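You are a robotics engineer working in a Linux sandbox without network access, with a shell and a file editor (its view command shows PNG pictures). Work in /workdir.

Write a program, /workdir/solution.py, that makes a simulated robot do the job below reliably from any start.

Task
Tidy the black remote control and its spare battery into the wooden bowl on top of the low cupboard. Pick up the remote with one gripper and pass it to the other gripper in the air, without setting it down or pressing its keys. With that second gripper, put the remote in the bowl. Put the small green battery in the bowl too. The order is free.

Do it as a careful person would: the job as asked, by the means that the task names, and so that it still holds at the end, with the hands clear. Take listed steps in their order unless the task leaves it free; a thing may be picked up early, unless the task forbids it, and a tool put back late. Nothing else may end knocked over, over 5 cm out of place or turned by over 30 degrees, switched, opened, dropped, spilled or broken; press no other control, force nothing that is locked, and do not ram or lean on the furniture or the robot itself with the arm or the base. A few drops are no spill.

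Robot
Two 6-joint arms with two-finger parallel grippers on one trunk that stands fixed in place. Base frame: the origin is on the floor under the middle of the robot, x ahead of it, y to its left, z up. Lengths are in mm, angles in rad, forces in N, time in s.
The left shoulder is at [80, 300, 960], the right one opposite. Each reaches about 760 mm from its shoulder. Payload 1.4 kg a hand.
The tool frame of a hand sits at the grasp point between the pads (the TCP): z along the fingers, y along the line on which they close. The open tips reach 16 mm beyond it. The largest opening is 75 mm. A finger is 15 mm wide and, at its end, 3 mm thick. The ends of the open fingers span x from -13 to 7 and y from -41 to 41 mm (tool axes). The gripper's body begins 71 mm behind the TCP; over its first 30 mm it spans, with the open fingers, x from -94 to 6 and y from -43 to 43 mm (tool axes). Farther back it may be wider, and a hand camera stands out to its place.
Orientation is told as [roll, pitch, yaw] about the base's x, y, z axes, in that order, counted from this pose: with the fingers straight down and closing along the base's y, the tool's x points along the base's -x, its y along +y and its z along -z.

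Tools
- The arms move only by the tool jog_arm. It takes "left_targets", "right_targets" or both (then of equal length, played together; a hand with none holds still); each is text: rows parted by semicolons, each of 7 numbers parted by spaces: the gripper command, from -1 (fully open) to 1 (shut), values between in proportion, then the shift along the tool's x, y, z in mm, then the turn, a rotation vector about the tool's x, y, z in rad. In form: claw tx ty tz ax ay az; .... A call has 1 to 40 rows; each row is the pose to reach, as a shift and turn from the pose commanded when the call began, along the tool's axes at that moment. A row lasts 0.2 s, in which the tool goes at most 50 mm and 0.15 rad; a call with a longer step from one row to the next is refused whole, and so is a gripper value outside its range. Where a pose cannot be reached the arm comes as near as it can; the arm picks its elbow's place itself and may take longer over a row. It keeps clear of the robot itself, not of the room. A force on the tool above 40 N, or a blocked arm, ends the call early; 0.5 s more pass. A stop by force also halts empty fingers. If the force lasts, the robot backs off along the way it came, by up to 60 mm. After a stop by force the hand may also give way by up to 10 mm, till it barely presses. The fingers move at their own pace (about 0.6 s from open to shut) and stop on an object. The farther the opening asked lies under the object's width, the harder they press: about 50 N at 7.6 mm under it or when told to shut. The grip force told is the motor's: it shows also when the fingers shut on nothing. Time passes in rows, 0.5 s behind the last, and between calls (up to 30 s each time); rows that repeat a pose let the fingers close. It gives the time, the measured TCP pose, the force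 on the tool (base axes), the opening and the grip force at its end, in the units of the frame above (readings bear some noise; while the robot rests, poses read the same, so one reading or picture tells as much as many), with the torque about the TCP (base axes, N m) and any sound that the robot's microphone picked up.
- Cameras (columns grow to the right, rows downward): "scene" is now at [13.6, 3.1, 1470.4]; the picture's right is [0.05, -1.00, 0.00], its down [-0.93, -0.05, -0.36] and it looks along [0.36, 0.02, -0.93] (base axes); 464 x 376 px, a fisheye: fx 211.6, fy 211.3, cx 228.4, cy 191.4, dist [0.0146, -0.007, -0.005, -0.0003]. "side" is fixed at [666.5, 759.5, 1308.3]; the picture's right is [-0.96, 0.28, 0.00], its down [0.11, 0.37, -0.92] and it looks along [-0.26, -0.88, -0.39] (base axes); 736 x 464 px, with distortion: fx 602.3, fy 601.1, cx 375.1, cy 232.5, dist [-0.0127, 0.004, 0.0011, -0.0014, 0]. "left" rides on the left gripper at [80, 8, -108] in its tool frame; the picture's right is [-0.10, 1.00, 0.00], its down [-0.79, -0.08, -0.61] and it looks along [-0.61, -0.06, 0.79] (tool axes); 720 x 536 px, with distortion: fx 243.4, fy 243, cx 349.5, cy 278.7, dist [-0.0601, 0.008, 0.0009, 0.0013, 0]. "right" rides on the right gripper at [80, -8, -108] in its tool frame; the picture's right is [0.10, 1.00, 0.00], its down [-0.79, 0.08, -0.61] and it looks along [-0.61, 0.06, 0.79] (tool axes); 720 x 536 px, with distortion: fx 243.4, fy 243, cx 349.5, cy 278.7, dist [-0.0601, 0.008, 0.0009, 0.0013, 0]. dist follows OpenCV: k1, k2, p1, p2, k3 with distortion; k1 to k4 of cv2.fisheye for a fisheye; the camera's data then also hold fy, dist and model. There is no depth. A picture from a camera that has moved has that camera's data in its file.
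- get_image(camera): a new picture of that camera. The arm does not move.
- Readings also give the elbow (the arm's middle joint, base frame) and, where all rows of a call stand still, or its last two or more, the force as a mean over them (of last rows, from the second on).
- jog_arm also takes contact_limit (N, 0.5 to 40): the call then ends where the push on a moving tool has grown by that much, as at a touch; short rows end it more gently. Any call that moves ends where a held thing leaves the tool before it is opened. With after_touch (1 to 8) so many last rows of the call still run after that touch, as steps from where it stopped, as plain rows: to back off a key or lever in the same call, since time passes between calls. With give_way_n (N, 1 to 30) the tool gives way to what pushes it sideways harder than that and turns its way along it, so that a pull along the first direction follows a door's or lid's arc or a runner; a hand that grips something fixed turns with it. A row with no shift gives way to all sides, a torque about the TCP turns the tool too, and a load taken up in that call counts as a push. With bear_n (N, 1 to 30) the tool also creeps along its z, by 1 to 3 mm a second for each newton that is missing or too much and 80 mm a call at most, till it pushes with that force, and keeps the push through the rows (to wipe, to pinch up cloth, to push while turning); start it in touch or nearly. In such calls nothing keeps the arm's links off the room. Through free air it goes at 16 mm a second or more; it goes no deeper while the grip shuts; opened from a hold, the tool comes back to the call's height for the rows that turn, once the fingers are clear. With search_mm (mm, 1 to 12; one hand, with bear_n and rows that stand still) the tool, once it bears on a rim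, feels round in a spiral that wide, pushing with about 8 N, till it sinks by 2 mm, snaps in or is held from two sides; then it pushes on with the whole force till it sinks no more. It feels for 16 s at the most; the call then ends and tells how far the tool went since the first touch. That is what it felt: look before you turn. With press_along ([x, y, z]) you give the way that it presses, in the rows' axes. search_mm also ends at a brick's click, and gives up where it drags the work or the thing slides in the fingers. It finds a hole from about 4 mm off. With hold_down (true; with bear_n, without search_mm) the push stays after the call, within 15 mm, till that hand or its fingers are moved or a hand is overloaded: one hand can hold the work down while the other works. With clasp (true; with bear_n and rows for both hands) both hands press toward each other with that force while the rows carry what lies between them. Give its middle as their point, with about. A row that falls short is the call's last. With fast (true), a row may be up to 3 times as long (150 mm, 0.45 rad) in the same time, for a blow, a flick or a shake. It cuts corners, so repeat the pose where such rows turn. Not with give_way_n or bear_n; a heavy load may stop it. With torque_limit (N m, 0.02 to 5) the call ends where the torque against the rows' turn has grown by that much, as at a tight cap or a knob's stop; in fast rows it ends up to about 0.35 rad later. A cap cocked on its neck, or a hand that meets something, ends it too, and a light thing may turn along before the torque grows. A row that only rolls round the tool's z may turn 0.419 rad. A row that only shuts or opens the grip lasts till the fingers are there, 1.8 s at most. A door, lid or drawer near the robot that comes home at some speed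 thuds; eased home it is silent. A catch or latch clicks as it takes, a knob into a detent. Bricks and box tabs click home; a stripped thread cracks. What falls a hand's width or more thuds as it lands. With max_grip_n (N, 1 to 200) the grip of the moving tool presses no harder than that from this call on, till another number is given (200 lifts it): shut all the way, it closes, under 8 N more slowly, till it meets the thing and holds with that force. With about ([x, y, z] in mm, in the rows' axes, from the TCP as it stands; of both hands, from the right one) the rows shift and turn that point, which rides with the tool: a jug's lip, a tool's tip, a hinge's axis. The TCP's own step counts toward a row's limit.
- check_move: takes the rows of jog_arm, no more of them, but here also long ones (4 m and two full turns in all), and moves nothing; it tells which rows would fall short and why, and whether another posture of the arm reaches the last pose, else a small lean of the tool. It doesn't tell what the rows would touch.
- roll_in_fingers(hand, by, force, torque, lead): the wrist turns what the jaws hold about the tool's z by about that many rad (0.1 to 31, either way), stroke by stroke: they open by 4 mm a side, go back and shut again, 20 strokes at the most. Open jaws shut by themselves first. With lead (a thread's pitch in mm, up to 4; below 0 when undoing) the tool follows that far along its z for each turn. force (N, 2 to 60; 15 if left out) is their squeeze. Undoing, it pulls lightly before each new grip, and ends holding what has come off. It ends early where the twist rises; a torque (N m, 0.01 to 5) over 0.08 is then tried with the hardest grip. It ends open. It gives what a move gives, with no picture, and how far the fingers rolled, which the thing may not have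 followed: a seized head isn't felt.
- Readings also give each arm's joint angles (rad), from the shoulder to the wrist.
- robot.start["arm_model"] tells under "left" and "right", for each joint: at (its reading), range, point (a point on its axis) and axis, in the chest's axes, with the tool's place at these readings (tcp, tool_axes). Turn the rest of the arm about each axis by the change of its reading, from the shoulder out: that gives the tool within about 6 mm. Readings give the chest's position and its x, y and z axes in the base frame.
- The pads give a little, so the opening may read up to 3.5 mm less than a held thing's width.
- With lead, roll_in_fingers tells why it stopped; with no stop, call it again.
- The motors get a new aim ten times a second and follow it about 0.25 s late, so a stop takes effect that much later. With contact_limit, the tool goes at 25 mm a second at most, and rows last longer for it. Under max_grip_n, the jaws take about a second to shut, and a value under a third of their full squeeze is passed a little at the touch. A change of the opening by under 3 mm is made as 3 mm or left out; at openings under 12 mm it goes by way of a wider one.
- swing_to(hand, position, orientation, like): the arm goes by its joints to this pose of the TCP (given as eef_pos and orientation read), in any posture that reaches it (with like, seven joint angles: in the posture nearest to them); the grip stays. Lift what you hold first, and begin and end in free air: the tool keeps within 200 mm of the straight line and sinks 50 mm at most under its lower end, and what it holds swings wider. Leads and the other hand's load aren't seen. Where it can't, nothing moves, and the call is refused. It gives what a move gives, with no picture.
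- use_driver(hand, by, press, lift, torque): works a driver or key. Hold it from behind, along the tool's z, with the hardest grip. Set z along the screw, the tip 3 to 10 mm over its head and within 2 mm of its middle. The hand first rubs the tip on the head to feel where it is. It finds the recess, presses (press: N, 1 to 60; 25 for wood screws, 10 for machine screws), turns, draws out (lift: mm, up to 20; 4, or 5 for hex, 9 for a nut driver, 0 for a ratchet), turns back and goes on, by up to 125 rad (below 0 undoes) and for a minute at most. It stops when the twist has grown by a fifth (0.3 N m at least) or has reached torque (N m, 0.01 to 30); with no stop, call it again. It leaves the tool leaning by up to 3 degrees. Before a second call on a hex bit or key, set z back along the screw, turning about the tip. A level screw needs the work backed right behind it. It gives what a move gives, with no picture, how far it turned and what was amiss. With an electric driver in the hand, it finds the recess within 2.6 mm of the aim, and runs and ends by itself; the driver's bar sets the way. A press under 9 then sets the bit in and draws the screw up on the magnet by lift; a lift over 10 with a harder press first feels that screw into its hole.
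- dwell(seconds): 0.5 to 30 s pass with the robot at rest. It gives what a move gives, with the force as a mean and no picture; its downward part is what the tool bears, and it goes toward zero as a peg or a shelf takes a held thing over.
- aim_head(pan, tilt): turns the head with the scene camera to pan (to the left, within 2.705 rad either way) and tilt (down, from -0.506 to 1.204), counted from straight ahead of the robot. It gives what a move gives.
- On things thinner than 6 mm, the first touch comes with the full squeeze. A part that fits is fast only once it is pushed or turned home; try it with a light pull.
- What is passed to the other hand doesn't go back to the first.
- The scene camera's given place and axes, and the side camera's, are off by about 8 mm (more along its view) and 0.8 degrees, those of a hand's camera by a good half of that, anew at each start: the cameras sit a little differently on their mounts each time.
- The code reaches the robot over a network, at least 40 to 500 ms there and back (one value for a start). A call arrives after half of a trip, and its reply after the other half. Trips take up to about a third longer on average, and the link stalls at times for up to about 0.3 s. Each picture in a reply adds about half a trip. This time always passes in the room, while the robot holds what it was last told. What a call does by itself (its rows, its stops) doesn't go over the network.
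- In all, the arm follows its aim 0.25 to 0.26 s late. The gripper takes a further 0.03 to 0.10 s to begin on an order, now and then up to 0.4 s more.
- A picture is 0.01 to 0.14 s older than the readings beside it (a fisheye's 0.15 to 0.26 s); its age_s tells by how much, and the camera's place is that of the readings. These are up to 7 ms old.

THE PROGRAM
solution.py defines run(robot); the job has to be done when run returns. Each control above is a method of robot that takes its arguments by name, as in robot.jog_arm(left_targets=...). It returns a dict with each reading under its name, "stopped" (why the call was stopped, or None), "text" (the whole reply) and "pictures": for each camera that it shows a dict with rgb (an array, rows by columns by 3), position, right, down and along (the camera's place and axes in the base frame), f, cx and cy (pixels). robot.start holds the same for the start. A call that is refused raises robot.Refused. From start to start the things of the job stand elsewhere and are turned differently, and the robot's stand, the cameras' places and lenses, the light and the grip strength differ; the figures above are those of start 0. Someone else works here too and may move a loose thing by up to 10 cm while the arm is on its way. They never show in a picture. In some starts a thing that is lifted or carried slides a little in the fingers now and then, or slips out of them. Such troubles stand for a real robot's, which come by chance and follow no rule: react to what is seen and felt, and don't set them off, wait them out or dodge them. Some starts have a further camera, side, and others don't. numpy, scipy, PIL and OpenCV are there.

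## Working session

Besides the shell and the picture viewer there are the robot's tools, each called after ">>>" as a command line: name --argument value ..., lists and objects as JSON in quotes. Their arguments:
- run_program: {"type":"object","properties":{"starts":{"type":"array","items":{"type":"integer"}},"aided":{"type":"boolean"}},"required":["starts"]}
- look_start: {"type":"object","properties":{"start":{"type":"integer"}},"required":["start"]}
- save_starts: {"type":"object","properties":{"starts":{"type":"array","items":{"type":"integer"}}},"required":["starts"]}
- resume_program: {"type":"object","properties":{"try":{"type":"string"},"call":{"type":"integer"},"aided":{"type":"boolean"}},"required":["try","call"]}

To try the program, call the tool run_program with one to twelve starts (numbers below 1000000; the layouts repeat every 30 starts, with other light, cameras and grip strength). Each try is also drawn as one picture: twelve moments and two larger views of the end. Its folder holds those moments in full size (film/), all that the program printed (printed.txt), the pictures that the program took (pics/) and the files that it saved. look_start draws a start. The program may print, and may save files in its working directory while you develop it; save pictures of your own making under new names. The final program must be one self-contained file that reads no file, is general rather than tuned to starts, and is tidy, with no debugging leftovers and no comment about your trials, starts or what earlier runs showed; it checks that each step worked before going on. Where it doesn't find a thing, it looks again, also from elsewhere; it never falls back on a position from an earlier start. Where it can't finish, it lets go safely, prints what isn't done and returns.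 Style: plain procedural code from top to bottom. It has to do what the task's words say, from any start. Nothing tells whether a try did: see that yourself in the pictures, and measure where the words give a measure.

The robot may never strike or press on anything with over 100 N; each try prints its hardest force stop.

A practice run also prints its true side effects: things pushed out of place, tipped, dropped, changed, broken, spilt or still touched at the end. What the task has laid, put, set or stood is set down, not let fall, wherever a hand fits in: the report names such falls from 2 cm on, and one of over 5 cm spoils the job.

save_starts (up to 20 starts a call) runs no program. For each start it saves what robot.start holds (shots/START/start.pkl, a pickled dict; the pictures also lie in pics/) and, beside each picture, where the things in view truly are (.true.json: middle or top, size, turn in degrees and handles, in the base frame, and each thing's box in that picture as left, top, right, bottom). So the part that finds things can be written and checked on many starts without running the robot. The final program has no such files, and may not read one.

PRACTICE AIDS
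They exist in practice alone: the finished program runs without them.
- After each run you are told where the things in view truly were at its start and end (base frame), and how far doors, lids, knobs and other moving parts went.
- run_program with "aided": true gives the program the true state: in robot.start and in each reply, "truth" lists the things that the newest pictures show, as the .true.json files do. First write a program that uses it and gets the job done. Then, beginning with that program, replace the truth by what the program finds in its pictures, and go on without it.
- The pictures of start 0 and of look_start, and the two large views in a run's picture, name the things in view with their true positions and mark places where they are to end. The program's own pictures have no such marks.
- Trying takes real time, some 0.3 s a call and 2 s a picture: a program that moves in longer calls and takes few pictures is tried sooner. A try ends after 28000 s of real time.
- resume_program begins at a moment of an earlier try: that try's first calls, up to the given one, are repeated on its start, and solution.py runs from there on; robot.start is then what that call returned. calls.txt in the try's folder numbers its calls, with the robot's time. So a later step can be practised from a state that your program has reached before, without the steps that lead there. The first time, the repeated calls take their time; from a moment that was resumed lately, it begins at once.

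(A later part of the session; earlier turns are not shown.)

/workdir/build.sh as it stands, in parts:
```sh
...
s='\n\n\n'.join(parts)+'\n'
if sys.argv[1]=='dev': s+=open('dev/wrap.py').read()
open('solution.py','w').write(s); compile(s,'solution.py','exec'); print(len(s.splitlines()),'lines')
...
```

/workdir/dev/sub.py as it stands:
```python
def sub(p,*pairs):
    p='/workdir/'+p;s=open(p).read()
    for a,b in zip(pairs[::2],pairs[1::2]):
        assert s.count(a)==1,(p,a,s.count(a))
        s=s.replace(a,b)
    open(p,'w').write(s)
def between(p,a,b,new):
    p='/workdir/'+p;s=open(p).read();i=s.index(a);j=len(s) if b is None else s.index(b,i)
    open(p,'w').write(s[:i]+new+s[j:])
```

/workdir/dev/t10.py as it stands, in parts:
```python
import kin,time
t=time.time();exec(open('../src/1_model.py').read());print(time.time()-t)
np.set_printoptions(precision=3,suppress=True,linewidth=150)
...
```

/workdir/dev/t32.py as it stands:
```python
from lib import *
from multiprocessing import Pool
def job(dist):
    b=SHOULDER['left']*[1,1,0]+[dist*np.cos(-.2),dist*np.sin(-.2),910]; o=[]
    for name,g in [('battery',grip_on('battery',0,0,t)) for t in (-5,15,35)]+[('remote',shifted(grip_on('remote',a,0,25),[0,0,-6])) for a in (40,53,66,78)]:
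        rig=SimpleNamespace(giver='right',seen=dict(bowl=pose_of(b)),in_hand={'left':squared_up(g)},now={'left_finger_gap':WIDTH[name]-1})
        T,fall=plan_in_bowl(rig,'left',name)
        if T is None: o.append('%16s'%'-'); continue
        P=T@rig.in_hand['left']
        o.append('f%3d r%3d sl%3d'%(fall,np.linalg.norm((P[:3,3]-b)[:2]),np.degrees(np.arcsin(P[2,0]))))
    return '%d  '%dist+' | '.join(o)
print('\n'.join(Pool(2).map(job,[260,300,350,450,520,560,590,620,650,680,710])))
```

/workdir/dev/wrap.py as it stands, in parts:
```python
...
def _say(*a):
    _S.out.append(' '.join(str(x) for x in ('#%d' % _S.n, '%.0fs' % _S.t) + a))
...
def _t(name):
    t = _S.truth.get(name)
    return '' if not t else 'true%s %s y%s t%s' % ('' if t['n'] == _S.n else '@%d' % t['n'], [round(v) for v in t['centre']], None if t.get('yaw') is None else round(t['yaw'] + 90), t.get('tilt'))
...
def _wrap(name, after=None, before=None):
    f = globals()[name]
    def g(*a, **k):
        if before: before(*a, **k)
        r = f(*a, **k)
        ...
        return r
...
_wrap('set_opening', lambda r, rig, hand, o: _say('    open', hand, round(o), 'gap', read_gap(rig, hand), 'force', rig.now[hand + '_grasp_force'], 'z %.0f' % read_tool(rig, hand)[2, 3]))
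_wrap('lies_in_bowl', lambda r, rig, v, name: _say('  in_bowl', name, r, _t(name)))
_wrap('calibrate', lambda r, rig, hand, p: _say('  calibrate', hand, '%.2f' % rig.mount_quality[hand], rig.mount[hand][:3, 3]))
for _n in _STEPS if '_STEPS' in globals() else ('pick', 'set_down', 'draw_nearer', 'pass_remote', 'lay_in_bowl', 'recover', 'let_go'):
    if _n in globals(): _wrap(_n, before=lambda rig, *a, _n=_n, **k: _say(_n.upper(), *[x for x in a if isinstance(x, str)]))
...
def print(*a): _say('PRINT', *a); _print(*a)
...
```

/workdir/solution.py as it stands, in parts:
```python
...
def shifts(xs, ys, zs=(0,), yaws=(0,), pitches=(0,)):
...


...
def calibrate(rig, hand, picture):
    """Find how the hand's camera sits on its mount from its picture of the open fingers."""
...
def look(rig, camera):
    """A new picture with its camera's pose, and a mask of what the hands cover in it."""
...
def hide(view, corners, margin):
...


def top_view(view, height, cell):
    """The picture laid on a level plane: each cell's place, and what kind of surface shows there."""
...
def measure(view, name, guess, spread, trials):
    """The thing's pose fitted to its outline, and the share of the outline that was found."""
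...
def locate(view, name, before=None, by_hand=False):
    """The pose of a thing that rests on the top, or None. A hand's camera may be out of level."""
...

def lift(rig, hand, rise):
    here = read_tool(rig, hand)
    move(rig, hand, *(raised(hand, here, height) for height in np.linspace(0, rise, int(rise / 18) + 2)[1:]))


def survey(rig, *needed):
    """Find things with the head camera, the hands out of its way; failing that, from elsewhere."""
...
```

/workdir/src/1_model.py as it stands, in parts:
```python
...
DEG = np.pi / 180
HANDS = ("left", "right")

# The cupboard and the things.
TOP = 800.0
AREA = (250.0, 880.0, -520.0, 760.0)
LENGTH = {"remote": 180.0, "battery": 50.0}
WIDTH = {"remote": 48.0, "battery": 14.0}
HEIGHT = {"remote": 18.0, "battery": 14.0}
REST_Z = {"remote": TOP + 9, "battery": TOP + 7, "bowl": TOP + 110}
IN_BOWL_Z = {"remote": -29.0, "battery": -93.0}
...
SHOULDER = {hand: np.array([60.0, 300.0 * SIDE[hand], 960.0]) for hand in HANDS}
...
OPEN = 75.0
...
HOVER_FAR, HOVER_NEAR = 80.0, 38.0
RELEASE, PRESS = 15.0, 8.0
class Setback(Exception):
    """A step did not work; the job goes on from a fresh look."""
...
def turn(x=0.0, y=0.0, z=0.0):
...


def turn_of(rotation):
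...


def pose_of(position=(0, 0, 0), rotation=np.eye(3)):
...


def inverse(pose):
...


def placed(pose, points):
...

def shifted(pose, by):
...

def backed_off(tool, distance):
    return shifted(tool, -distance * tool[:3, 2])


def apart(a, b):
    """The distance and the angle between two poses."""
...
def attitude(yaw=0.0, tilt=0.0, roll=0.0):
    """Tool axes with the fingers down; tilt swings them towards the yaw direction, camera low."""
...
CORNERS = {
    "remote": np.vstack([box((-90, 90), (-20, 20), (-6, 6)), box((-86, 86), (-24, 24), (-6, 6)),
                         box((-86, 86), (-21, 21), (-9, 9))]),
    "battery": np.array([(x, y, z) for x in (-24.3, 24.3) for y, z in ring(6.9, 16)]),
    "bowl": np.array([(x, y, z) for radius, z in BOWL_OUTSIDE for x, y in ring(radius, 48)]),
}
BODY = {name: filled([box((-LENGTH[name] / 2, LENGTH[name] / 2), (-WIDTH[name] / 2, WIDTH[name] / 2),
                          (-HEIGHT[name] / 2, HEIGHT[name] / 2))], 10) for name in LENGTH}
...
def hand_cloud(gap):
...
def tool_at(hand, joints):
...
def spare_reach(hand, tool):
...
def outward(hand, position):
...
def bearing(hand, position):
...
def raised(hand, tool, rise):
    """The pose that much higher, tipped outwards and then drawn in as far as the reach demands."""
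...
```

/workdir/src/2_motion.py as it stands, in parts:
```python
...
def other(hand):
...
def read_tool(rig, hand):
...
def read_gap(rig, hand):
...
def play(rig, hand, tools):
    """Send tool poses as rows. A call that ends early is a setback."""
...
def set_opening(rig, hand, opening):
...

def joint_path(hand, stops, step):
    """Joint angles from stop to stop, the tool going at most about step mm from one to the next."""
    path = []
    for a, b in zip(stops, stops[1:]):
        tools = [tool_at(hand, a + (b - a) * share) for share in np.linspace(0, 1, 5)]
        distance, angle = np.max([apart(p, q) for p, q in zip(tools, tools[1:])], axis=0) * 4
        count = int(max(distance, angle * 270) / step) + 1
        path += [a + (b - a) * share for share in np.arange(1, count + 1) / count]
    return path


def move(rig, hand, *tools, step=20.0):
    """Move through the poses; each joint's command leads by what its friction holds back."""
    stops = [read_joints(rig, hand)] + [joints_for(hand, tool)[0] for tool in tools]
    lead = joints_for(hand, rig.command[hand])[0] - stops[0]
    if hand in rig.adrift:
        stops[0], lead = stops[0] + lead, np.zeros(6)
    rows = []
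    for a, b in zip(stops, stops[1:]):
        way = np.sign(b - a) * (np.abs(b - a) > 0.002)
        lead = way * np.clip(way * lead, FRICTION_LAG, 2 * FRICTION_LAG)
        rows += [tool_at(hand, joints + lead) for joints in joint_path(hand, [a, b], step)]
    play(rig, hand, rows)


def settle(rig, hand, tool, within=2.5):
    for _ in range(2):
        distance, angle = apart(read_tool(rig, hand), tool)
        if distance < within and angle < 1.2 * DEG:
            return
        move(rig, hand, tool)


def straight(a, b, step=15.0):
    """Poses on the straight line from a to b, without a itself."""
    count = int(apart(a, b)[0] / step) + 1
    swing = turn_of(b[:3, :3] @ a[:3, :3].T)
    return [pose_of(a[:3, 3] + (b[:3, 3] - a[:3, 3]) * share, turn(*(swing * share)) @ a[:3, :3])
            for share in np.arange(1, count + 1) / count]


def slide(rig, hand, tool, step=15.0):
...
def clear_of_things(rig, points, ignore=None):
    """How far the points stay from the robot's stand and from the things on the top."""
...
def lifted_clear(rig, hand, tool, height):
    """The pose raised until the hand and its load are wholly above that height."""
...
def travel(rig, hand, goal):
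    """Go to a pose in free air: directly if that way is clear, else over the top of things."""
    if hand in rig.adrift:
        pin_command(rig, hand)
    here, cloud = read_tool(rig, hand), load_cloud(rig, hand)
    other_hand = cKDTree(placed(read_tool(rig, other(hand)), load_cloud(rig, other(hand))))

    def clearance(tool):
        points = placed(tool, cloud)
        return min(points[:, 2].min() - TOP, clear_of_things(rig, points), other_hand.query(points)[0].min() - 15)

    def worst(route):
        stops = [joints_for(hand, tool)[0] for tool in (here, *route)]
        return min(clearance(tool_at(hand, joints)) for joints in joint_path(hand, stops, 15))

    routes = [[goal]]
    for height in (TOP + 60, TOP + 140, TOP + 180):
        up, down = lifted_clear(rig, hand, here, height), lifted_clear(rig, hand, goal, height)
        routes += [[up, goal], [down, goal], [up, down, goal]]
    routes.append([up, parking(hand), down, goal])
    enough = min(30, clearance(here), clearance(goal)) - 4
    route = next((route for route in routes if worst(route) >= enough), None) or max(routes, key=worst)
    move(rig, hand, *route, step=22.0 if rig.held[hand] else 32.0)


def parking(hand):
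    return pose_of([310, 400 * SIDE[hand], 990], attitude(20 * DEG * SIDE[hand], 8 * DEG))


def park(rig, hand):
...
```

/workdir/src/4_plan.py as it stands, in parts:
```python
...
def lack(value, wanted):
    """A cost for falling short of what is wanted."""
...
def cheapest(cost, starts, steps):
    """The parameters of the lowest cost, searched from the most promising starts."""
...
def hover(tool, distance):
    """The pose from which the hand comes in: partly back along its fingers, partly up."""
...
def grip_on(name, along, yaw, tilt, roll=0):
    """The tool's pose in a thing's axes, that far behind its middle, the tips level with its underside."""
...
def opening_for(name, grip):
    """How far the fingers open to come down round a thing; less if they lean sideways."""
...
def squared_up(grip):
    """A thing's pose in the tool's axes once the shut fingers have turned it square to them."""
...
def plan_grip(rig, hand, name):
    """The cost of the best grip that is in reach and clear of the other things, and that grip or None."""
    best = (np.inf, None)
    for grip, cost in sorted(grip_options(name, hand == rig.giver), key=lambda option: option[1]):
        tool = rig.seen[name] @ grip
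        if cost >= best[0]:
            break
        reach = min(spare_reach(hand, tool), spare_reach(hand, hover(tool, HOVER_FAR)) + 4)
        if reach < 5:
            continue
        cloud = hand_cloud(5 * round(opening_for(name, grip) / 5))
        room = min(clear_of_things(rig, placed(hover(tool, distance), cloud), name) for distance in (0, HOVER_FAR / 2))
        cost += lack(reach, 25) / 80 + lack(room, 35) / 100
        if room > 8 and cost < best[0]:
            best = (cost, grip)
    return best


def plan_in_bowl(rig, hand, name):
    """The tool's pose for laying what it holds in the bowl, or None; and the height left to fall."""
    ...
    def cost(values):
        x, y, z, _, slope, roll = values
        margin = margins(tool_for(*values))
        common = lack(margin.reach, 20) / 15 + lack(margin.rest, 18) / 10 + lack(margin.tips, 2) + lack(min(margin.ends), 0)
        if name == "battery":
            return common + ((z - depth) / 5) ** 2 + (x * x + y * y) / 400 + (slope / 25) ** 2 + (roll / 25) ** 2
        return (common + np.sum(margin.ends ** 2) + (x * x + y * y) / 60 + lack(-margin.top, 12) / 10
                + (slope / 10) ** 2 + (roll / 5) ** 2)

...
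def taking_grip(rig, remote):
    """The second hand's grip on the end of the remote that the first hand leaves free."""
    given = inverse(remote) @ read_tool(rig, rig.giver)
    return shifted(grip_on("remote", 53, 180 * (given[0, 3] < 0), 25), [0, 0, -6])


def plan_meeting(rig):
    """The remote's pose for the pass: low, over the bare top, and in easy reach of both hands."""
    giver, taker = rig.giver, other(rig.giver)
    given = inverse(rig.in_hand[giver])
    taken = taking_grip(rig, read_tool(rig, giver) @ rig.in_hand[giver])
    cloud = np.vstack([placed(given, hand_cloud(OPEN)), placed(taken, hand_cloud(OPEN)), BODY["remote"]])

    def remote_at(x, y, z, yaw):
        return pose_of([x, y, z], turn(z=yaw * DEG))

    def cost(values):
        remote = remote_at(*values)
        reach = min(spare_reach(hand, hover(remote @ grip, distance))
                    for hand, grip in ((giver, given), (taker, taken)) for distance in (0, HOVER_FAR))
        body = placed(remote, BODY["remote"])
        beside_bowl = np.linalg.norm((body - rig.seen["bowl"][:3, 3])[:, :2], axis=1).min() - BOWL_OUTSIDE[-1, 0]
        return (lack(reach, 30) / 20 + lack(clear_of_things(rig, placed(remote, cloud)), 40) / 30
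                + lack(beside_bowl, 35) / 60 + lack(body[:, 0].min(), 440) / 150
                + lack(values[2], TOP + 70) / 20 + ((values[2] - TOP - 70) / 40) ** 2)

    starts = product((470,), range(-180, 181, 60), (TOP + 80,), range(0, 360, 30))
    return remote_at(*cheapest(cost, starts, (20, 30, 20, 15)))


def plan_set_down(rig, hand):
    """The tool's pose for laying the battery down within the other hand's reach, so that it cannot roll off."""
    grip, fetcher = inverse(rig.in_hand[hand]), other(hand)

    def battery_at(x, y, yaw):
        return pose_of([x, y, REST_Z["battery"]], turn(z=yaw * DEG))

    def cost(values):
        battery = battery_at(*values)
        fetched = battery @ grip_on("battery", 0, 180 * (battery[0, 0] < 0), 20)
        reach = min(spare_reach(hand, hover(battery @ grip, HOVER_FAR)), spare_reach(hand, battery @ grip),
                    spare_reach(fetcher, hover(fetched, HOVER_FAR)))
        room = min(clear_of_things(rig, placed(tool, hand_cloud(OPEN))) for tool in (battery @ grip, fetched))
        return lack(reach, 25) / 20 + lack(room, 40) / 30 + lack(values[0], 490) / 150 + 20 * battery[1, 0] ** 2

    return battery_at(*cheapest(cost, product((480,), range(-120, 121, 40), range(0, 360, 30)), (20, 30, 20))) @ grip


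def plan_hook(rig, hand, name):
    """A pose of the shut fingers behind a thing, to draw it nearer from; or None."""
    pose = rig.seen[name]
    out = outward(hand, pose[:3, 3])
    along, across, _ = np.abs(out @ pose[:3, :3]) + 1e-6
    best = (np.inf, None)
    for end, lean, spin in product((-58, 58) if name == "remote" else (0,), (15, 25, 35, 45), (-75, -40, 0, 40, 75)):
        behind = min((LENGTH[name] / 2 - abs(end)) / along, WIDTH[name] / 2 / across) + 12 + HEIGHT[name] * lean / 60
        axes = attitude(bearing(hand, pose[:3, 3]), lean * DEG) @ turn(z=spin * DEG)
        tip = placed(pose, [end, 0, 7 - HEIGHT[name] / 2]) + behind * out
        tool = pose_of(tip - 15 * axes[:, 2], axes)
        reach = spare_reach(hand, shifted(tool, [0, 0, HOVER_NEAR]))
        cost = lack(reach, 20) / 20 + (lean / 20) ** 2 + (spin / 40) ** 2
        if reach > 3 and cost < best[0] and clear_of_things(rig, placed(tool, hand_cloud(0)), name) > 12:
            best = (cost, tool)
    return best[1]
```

```bash
cd /workdir/dev; cat > e1.py <<'E'
from sub import *
sub('src/2_motion.py',
'''    play(rig, hand, rows)


def settle(rig, hand, tool, within=2.5):
    for _ in range(2):
        distance, angle = apart(read_tool(rig, hand), tool)
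        if distance < within and angle < 1.2 * DEG:
            return
        move(rig, hand, tool)


def straight(a, b, step=15.0):
    """Poses on the straight line from a to b, without a itself."""
    count = int(apart(a, b)[0] / step) + 1
    swing = turn_of(b[:3, :3] @ a[:3, :3].T)
    return [pose_of(a[:3, 3] + (b[:3, 3] - a[:3, 3]) * share, turn(*(swing * share)) @ a[:3, :3])
            for share in np.arange(1, count + 1) / count]
''','''    play(rig, hand, straight(rig.command[hand], rows[0], 36) + rows[1:])
''',
'''def joint_path(hand, stops, step):
    """Joint angles from stop to stop, the tool going at most about step mm from one to the next."""
    path = []
    for a, b in zip(stops, stops[1:]):
        tools = [tool_at(hand, a + (b - a) * share) for share in np.linspace(0, 1, 5)]
        distance, angle = np.max([apart(p, q) for p, q in zip(tools, tools[1:])], axis=0) * 4
        count = int(max(distance, angle * 270) / step) + 1
        path += [a + (b - a) * share for share in np.arange(1, count + 1) / count]
    return path
''','''def shares(distance, angle, step):
    """Even fractions of a way, each at most step mm long or a turn to match."""
    count = int(max(distance, angle * 270) / step) + 1
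    return np.arange(1, count + 1) / count


def straight(a, b, step):
    """Poses on the straight line from a to b, without a itself."""
    swing = turn_of(b[:3, :3] @ a[:3, :3].T)
    return [pose_of(a[:3, 3] + (b[:3, 3] - a[:3, 3]) * share, turn(*(swing * share)) @ a[:3, :3])
            for share in shares(*apart(a, b), step)]


def joint_path(hand, stops, step):
    """Joint angles from stop to stop, the tool going at most about step mm from one to the next."""
    path = []
    for a, b in zip(stops, stops[1:]):
        tools = [tool_at(hand, a + (b - a) * share) for share in np.linspace(0, 1, 5)]
        distance, angle = np.max([apart(p, q) for p, q in zip(tools, tools[1:])], axis=0) * 4
        path += [a + (b - a) * share for share in shares(distance, angle, step)]
    return path
''',
'''    move(rig, hand, *route, step=22.0 if rig.held[hand] else 32.0)
''','''    move(rig, hand, *route, step=22.0 if rig.held[hand] else 32.0)
    if apart(read_tool(rig, hand), goal)[0] > 18:
        raise Setback(f"the {hand} hand has not got where it was sent")
''',
'''def parking(hand):''','''def lift(rig, hand, rise):
    here = read_tool(rig, hand)
    move(rig, hand, *(raised(hand, here, rise * share) for share in shares(rise, 0, 18)))


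def parking(hand):''')

sub('src/4_plan.py',
'''        common = lack(margin.reach, 20) / 15 + lack(margin.rest, 18) / 10 + lack(margin.tips, 2) + lack(min(margin.ends), 0)
''','''        common = (lack(margin.reach, 20) / 15 + lack(margin.rest, 18) / 10 + lack(margin.tips, 2)
                  + lack(min(margin.ends), 0) + 8 * lack(min(margin.reach, margin.rest), 7))
''',
'''lack(clear_of_things(rig, placed(remote, cloud)), 40) / 30''','''lack(clear_of_things(rig, placed(remote, cloud)), 45) / 20''')
between('src/4_plan.py','def plan_set_down','def plan_hook','''def plan_set_down(rig, hand):
    """The tool's pose for laying its load on the top, in both hands' reach and pointing away from the edge."""
    name, grip = rig.held[hand], inverse(rig.in_hand[hand])

    def load_at(x, y, yaw):
        return pose_of([x, y, REST_Z[name]], turn(z=yaw * DEG))

    def cost(values):
        load = load_at(*values)
        fetched = load @ grip_on(name, 0, 180 * (load[0, 0] < 0), 20)
        reach = min(spare_reach(hand, hover(load @ grip, HOVER_FAR)), spare_reach(hand, load @ grip),
                    spare_reach(other(hand), hover(fetched, HOVER_FAR)))
        points = [placed(load, BODY[name]), placed(load @ grip, hand_cloud(OPEN)), placed(fetched, hand_cloud(OPEN))]
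        return (lack(reach, 25) / 20 + lack(clear_of_things(rig, np.vstack(points)), 40) / 30
                + lack(values[0], 490) / 150 + 20 * load[1, 0] ** 2)

    return load_at(*cheapest(cost, product((480,), range(-120, 121, 40), range(0, 360, 30)), (20, 30, 20))) @ grip


''')
E
python e1.py; cat sub.py; cat > ../src/5_task.py <<'E'

# ---------------------------------------------------------------- finding

def holder(rig, name):
    return next((hand for hand in HANDS if rig.held[hand] == name), None)


def from_bowl(rig, pose):
    """The level offset of a pose from the bowl's middle."""
    return (pose[:3, 3] - rig.seen["bowl"][:3, 3]) * [1, 1, 0]


def rise_over(rig, hand, place):
    """Hold the open hand high, so that its camera shows a place and what stands round it."""
    set_opening(rig, hand, OPEN)
    x, y, _ = place - 70 * outward(hand, place)
    travel(rig, hand, raised(hand, pose_of([x, y, 1000], attitude(bearing(hand, place), 10 * DEG)), 0))


def follow(rig, hand, *names):
    """Measure resting things anew with the hand's camera. Tells whether they are about where they were.

    A small difference comes from the arm's readings, and so carries the other things along.
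    """
    view = look(rig, hand)
    if rig.held[hand]:
        hide(view, placed(read_tool(rig, hand) @ rig.in_hand[hand], CORNERS[rig.held[hand]]), 8)
    poses = {name: locate(view, name, rig.seen[name], by_hand=True) for name in names}
    for name in names:
        if poses[name] is None:
            raise Setback(f"the {name} is not where it was")
    steady = all(np.all(np.less(apart(poses[name], rig.seen[name]), (40, 20 * DEG))) for name in names)
    drift = steady * (poses[names[0]] - rig.seen[names[0]])[:3, 3] * [1, 1, 0]
    rig.seen = {name: shifted(pose, drift) for name, pose in rig.seen.items()} | poses
    return steady


def look_in_bowl(rig, hand, name):
    """A thing is done with once enough of its colour shows inside the bowl."""
    view = look(rig, hand)
    bowl = locate(view, "bowl", rig.seen["bowl"], by_hand=True)
    if bowl is not None:
        rig.seen["bowl"] = bowl
    middle = rig.seen["bowl"][:3, 3]
    flat = top_view(view, middle[2] + IN_BOWL_Z[name] + HEIGHT[name] / 2, 2.0)
    inside = np.linalg.norm(flat.places[..., :2] - middle[:2], axis=-1) < (75 if name == "battery" else 100)
    share = np.sum(getattr(flat, name) & inside) * flat.cell ** 2 / (LENGTH[name] * WIDTH[name])
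    if share > (0.2 if name == "battery" else 0.45):
        rig.done.add(name)


def missing(rig, names):
    return [name for name in names if name not in rig.seen and name not in rig.done and not holder(rig, name)]


def note_things(rig, camera):
    """Note where missing things stand on the top. What shows within the bowl's round is not on the top."""
    view = look(rig, camera)
    for name in missing(rig, ("bowl", *LENGTH)):
        pose = locate(view, name, by_hand=camera in HANDS)
        if pose is None or "bowl" in rig.seen and np.linalg.norm(from_bowl(rig, pose)) < 65 + LENGTH[name] / 4:
            continue
        rig.seen[name] = pose


def survey(rig, name):
    """Find the bowl and a thing: with the head camera, then in the bowl, then with the hands' cameras."""
    needed = ("bowl", name)
    if not missing(rig, needed):
        return
    for hand in HANDS:
        park(rig, hand)
    for pan, tilt in ((0.05, 0.97), (-0.3, 0.85), (0.35, 1.15)):
        rig.now = rig.robot.aim_head(pan=pan, tilt=tilt)
        rig.now = rig.robot.dwell(seconds=0.5)
        note_things(rig, "scene")
        if not missing(rig, needed):
            return
    if "bowl" in rig.seen and not rig.held["left"]:
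        rise_over(rig, "left", rig.seen["bowl"][:3, 3])
        look_in_bowl(rig, "left", name)
    for hand, x, y in LOOKOUTS:
        if missing(rig, needed) and not rig.held[hand]:
            park(rig, other(hand))
            rise_over(rig, hand, np.array([x, y, TOP]))
            note_things(rig, hand)
    if missing(rig, needed):
        raise Setback("cannot find the " + " and the ".join(missing(rig, needed)))


# ---------------------------------------------------------------- handling

def gap_fits(rig, hand, name):
    return abs(read_gap(rig, hand) - WIDTH[name]) < 6


def check_grip(rig, hand):
    if not gap_fits(rig, hand, rig.held[hand]):
        raise Setback(f"the {hand} hand has lost the {rig.held[hand]}")


def pick(rig, hand, name):
    """Hover over a lying thing, aim twice, grip it and lift it. Breaks off if it lies elsewhere."""
    for distance in (HOVER_FAR, HOVER_NEAR):
        grip = plan_grip(rig, hand, name)[1]
        if grip is None:
            return
        set_opening(rig, hand, opening_for(name, grip))
        travel(rig, hand, hover(rig.seen[name] @ grip, distance))
        if not follow(rig, hand, name):
            return
    tool = rig.seen.pop(name) @ grip
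    slide(rig, hand, shifted(tool, [0, 0, 4]), step=12)
    slide(rig, hand, shifted(tool, [0, 0, -PRESS]), step=6)
    set_opening(rig, hand, 0)
    if not gap_fits(rig, hand, name):
        raise Setback(f"the {hand} hand missed the {name}")
    rig.held[hand], rig.in_hand[hand] = name, squared_up(grip)
    slide(rig, hand, hover(read_tool(rig, hand), 50))
    check_grip(rig, hand)


def draw_nearer(rig, hand, name):
    """Draw a thing that cannot be gripped where it lies towards the robot, with the shut fingers."""
    set_opening(rig, hand, 0)
    for aimed in (False, True):
        tool = plan_hook(rig, hand, name)
        if tool is None:
            raise Setback(f"the {name} is out of reach")
        travel(rig, hand, shifted(tool, [0, 0, HOVER_NEAR]))
        if not aimed and not follow(rig, hand, name):
            return
    out = outward(hand, rig.seen.pop(name)[:3, 3])
    slide(rig, hand, tool, step=8)
    slide(rig, hand, shifted(tool, -90 * out), step=5)
    slide(rig, hand, shifted(read_tool(rig, hand), 8 * out))
    lift(rig, hand, 60)


def fetch(rig, hand, name):
    """Look at a thing from above, and at the bowl too if that is near; then pick it up or draw it in."""
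    park(rig, other(hand))
    offset = from_bowl(rig, rig.seen[name])
    near = np.linalg.norm(offset) < 320
    rise_over(rig, hand, rig.seen[name][:3, 3] - 0.3 * near * offset)
    if not follow(rig, hand, *((name, "bowl") if near else (name,))):
        return
    if plan_grip(rig, hand, name)[1] is not None:
        pick(rig, hand, name)
    else:
        draw_nearer(rig, hand, name)


def let_go(rig, hand, rise):
    set_opening(rig, hand, read_gap(rig, hand) + RELEASE + 2)
    rig.held[hand] = None
    lift(rig, hand, rise)


def set_down(rig, hand):
    tool = plan_set_down(rig, hand)
    travel(rig, hand, hover(tool, HOVER_NEAR))
    check_grip(rig, hand)
    slide(rig, hand, shifted(tool, [0, 0, -2]), step=10)
    let_go(rig, hand, 60)


def gauge_remote(rig, hand):
    """Measure how the remote sits in the hand that holds it. Tells whether that is about as before."""
    tool, before = read_tool(rig, hand), rig.in_hand[hand]
    pose, found = measure(look(rig, hand), "remote", tool @ before, (10, 2, 6, 2, 10, 2),
                          shifts(range(-16, 17, 4), (-2, 0, 2), (-4, 0, 4), (-2, 0, 2), range(-20, 21, 4)))
    square_to_fingers = abs(pose[:3, 1] @ tool[:3, 1]) > np.cos(6 * DEG)
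    if found > 0.5 and square_to_fingers:
        rig.in_hand[hand] = inverse(tool) @ pose
    return np.all(np.less(apart(rig.in_hand[hand], before), (10, 7 * DEG)))


def pass_remote(rig):
    """Pass the remote from the first hand to the second, in the air."""
    park(rig, TAKER)
    gauge_remote(rig, GIVER)
    travel(rig, GIVER, plan_meeting(rig) @ inverse(rig.in_hand[GIVER]))
    check_grip(rig, GIVER)
    remote = read_tool(rig, GIVER) @ rig.in_hand[GIVER]
    grip = taking_grip(rig, remote)
    set_opening(rig, TAKER, OPEN)
    travel(rig, TAKER, hover(remote @ grip, HOVER_FAR))
    for distance in (HOVER_NEAR, 0):
        remote, found = measure(look(rig, TAKER), "remote", remote, (15, 15, 12, 4, 6, 6),
                                shifts(range(-20, 21, 5), range(-21, 22, 3), (-12, 0, 12), (-6, -3, 0, 3, 6)))
        if found < 0.5:
            raise Setback("the second hand does not see the remote")
        check_grip(rig, GIVER)
        slide(rig, TAKER, hover(remote @ grip, distance), step=10)
    set_opening(rig, TAKER, 0)
    if not gap_fits(rig, TAKER, "remote"):
        raise Setback("the second hand missed the remote")
    rig.held[GIVER], rig.held[TAKER], rig.passed = None, "remote", True
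    rig.in_hand[TAKER] = squared_up(inverse(remote) @ read_tool(rig, TAKER))
    set_opening(rig, GIVER, OPEN)
    slide(rig, GIVER, hover(read_tool(rig, GIVER), 60))
    check_grip(rig, TAKER)
    park(rig, GIVER)


def lay_in_bowl(rig, hand, name):
    """Carry the load over the bowl, aim, lower it, let go and look. Breaks off if the bowl or the load has moved."""
    tool = plan_in_bowl(rig, hand, name)[0]
    if tool is None:
        raise Setback("the bowl is out of reach")
    lying = shifted(tool @ rig.in_hand[hand], -rig.seen["bowl"][:3, 3])
    travel(rig, hand, lifted_clear(rig, hand, tool, REST_Z["bowl"] + 25))
    check_grip(rig, hand)
    if name == "remote" and not gauge_remote(rig, hand) or not follow(rig, hand, "bowl"):
        return
    tool = rig.seen["bowl"] @ lying @ inverse(rig.in_hand[hand])
    depth = read_tool(rig, hand)[2, 3] - tool[2, 3]
    move(rig, hand, *(raised(hand, tool, depth * (1 - share)) for share in (0, *shares(depth, 0, 12))))
    check_grip(rig, hand)
    if read_tool(rig, hand)[2, 3] > tool[2, 3] + 18:
        raise Setback(f"the {name} does not go down into the bowl")
    let_go(rig, hand, depth + 20)
    set_opening(rig, hand, OPEN)
    look_in_bowl(rig, hand, name)


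# ---------------------------------------------------------------- the job

def battery_step(rig):
    """The next step for the battery. If the hand that has it cannot reach into the bowl, the other takes over."""
    hand = holder(rig, "battery")
    if hand is None:
        place = rig.seen["battery"][:3, 3]
        hand = min(HANDS, key=lambda hand: (plan_grip(rig, hand, "battery")[0] + 5 * (hand == GIVER),
                                            np.linalg.norm(place - SHOULDER[hand])))
        fetch(rig, hand, "battery")
    elif hand == GIVER and plan_in_bowl(rig, hand, "battery")[1] > 13:
        set_down(rig, hand)
    else:
        lay_in_bowl(rig, hand, "battery")


def remote_step(rig):
    """The next step for the remote. Once passed, it does not go back to the first hand."""
    hand = holder(rig, "remote")
    if hand is None:
        fetch(rig, TAKER if rig.passed else GIVER, "remote")
    elif hand == GIVER:
        pass_remote(rig)
    else:
        lay_in_bowl(rig, hand, "remote")


def advance(rig, name):
    survey(rig, name)
    if name not in rig.done:
        {"battery": battery_step, "remote": remote_step}[name](rig)


def recover(rig):
    """Forget what may have moved, and bring the hands up into free air, the empty ones first."""
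    rig.seen = {}
    for hand in HANDS:
        if rig.held[hand] and not gap_fits(rig, hand, rig.held[hand]):
            rig.held[hand] = None
    for hand in sorted(HANDS, key=lambda hand: bool(rig.held[hand])):
        if not rig.held[hand] and rig.opening[hand] == 0:
            set_opening(rig, hand, read_gap(rig, hand) + RELEASE)
        lift(rig, hand, max(REST_Z["bowl"] + 70 - read_tool(rig, hand)[2, 3], 1))


def withdraw(rig):
    """Lay down whatever is still held, and take the hands away."""
    for hand in HANDS:
        if rig.held[hand]:
            survey(rig, "bowl")
            set_down(rig, hand)
        park(rig, hand)


def attempt(rig, step, *arguments):
    """Tells whether a step went through."""
    try:
        step(rig, *arguments)
    except (Setback, rig.robot.Refused) as trouble:
        print(f"Setback: {trouble}")
        return False
    return True


def start_up(robot):
    rig = SimpleNamespace(robot=robot, now=robot.start, adrift=set(HANDS), opening=dict.fromkeys(HANDS, OPEN),
                          held=dict.fromkeys(HANDS), in_hand={}, seen={}, done=set(), passed=False,
                          command={}, mount={}, mount_quality=dict.fromkeys(HANDS, -1.0))
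    for hand in HANDS:
        rig.command[hand] = read_tool(rig, hand)
        calibrate(rig, hand, robot.start["pictures"][hand])
    return rig


def run(robot):
    rig = start_up(robot)
    attempt(rig, recover)
    for name in ("battery", "remote"):
        setbacks = 0
        for _ in range(MOST_STEPS):
            if not attempt(rig, advance, name):
                setbacks += 1
                attempt(rig, recover)
            if name in rig.done or setbacks == MOST_SETBACKS:
                break
        for _ in range(3):
            if attempt(rig, withdraw):
                break
            attempt(rig, recover)
    for name in LENGTH:
        print(f"The {name} is in the bowl." if name in rig.done else f"Not done: the {name} is not in the bowl.")
E
cat > e1.py <<'E'
from sub import *
sub('src/1_model.py','''HANDS = ("left", "right")
''','''HANDS = ("left", "right")
GIVER, TAKER = "right", "left"
MOST_STEPS, MOST_SETBACKS = 30, 7
''','''AREA = (250.0, 880.0, -520.0, 760.0)
''','''AREA = (250.0, 880.0, -520.0, 760.0)
LOOKOUTS = (("left", 450, 380), ("left", 640, 330), ("left", 600, 60), ("left", 430, 80),
            ("right", 430, -260), ("right", 620, -260), ("right", 600, -50))
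''','''def backed_off(tool, distance):
    return shifted(tool, -distance * tool[:3, 2])


''','')
sub('src/4_plan.py','hand == rig.giver','hand == GIVER','read_tool(rig, rig.giver)','read_tool(rig, GIVER)',
'''    giver, taker = rig.giver, other(rig.giver)
    given = inverse(rig.in_hand[giver])
    taken = taking_grip(rig, read_tool(rig, giver) @ rig.in_hand[giver])
''','''    given = inverse(rig.in_hand[GIVER])
    taken = taking_grip(rig, read_tool(rig, GIVER) @ rig.in_hand[GIVER])
''','((giver, given), (taker, taken))','((GIVER, given), (TAKER, taken))')
sub('dev/wrap.py','''_wrap('lies_in_bowl', lambda r, rig, v, name: _say('  in_bowl', name, r, _t(name)))''',
'''_wrap('look_in_bowl', lambda r, rig, v, name: _say('  in_bowl', name, name in rig.done, _t(name)))''',
"('pick', 'set_down',","('fetch', 'pick', 'withdraw', 'set_down',")
E
python e1.py; cd ..; grep -n "backed_off\|settle\|rig.giver" src/*.py; ./build.sh dev; python -m pyflakes solution.py | head; cd dev; python t32.py
```

```text
def sub(p,*pairs):
    p='/workdir/'+p;s=open(p).read()
    for a,b in zip(pairs[::2],pairs[1::2]):
        assert s.count(a)==1,(p,a,s.count(a))
        s=s.replace(a,b)
    open(p,'w').write(s)
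def between(p,a,b,new):
    p='/workdir/'+p;s=open(p).read();i=s.index(a);j=len(s) if b is None else s.index(b,i)
    open(p,'w').write(s[:i]+new+s[j:])
1188 lines
260  f  7 r  8 sl 13 | f  4 r 11 sl -7 | f 10 r  4 sl-23 | f  1 r  3 sl -2 | f  0 r  2 sl -5 | f  0 r  3 sl -7 | f  4 r  7 sl-11
300  f  7 r  8 sl 13 | f  4 r 11 sl -7 | f 10 r  4 sl-23 | f -1 r  1 sl  0 | f  0 r  2 sl -5 | f  0 r  3 sl -7 | f  4 r  7 sl-11
350  f  7 r  8 sl 13 | f  4 r 11 sl -7 | f 10 r  4 sl-23 | f  0 r  3 sl  0 | f  0 r  2 sl -5 | f  0 r  3 sl -7 | f  1 r  6 sl-12
450  f  7 r  8 sl 13 | f  4 r 11 sl -7 | f 10 r  4 sl-23 | f -2 r  1 sl -1 | f  0 r  2 sl -5 | f  0 r  3 sl -7 | f  0 r  6 sl-13
520  f  8 r 14 sl 12 | f  7 r 25 sl -6 | f 11 r 14 sl-23 | f  0 r  1 sl  1 | f  0 r  2 sl -5 | f  0 r  3 sl -7 | f  3 r  6 sl-11
560  f 12 r 24 sl 10 | f  7 r 28 sl-10 | f 13 r 25 sl-25 | f -2 r  0 sl  0 | f  0 r  2 sl -5 | f  1 r  3 sl -6 | f  5 r  8 sl-10
590  f 16 r 27 sl 12 | f 13 r 32 sl -7 | f 14 r 37 sl-26 | f  1 r  5 sl  3 | f  2 r  5 sl  0 | f  5 r  7 sl -1 | f 15 r 14 sl -4
620  f 24 r 40 sl  9 | f 15 r 41 sl-10 | f 19 r 51 sl-26 | f  3 r  6 sl  7 | f  2 r  5 sl  6 | f  6 r  4 sl  2 | f 12 r  7 sl  1
650  f 28 r 46 sl  6 | f 24 r 47 sl -9 | f 23 r 54 sl-24 | f 19 r 15 sl 12 | f 15 r 12 sl 11 | f 15 r  6 sl  9 | f 32 r 28 sl  4
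680                 - |                - |                - |                - |                - |                - |                -
710                 - |                - |                - |                - |                - |                - |                -
python3.13: No module named pyflakes
```

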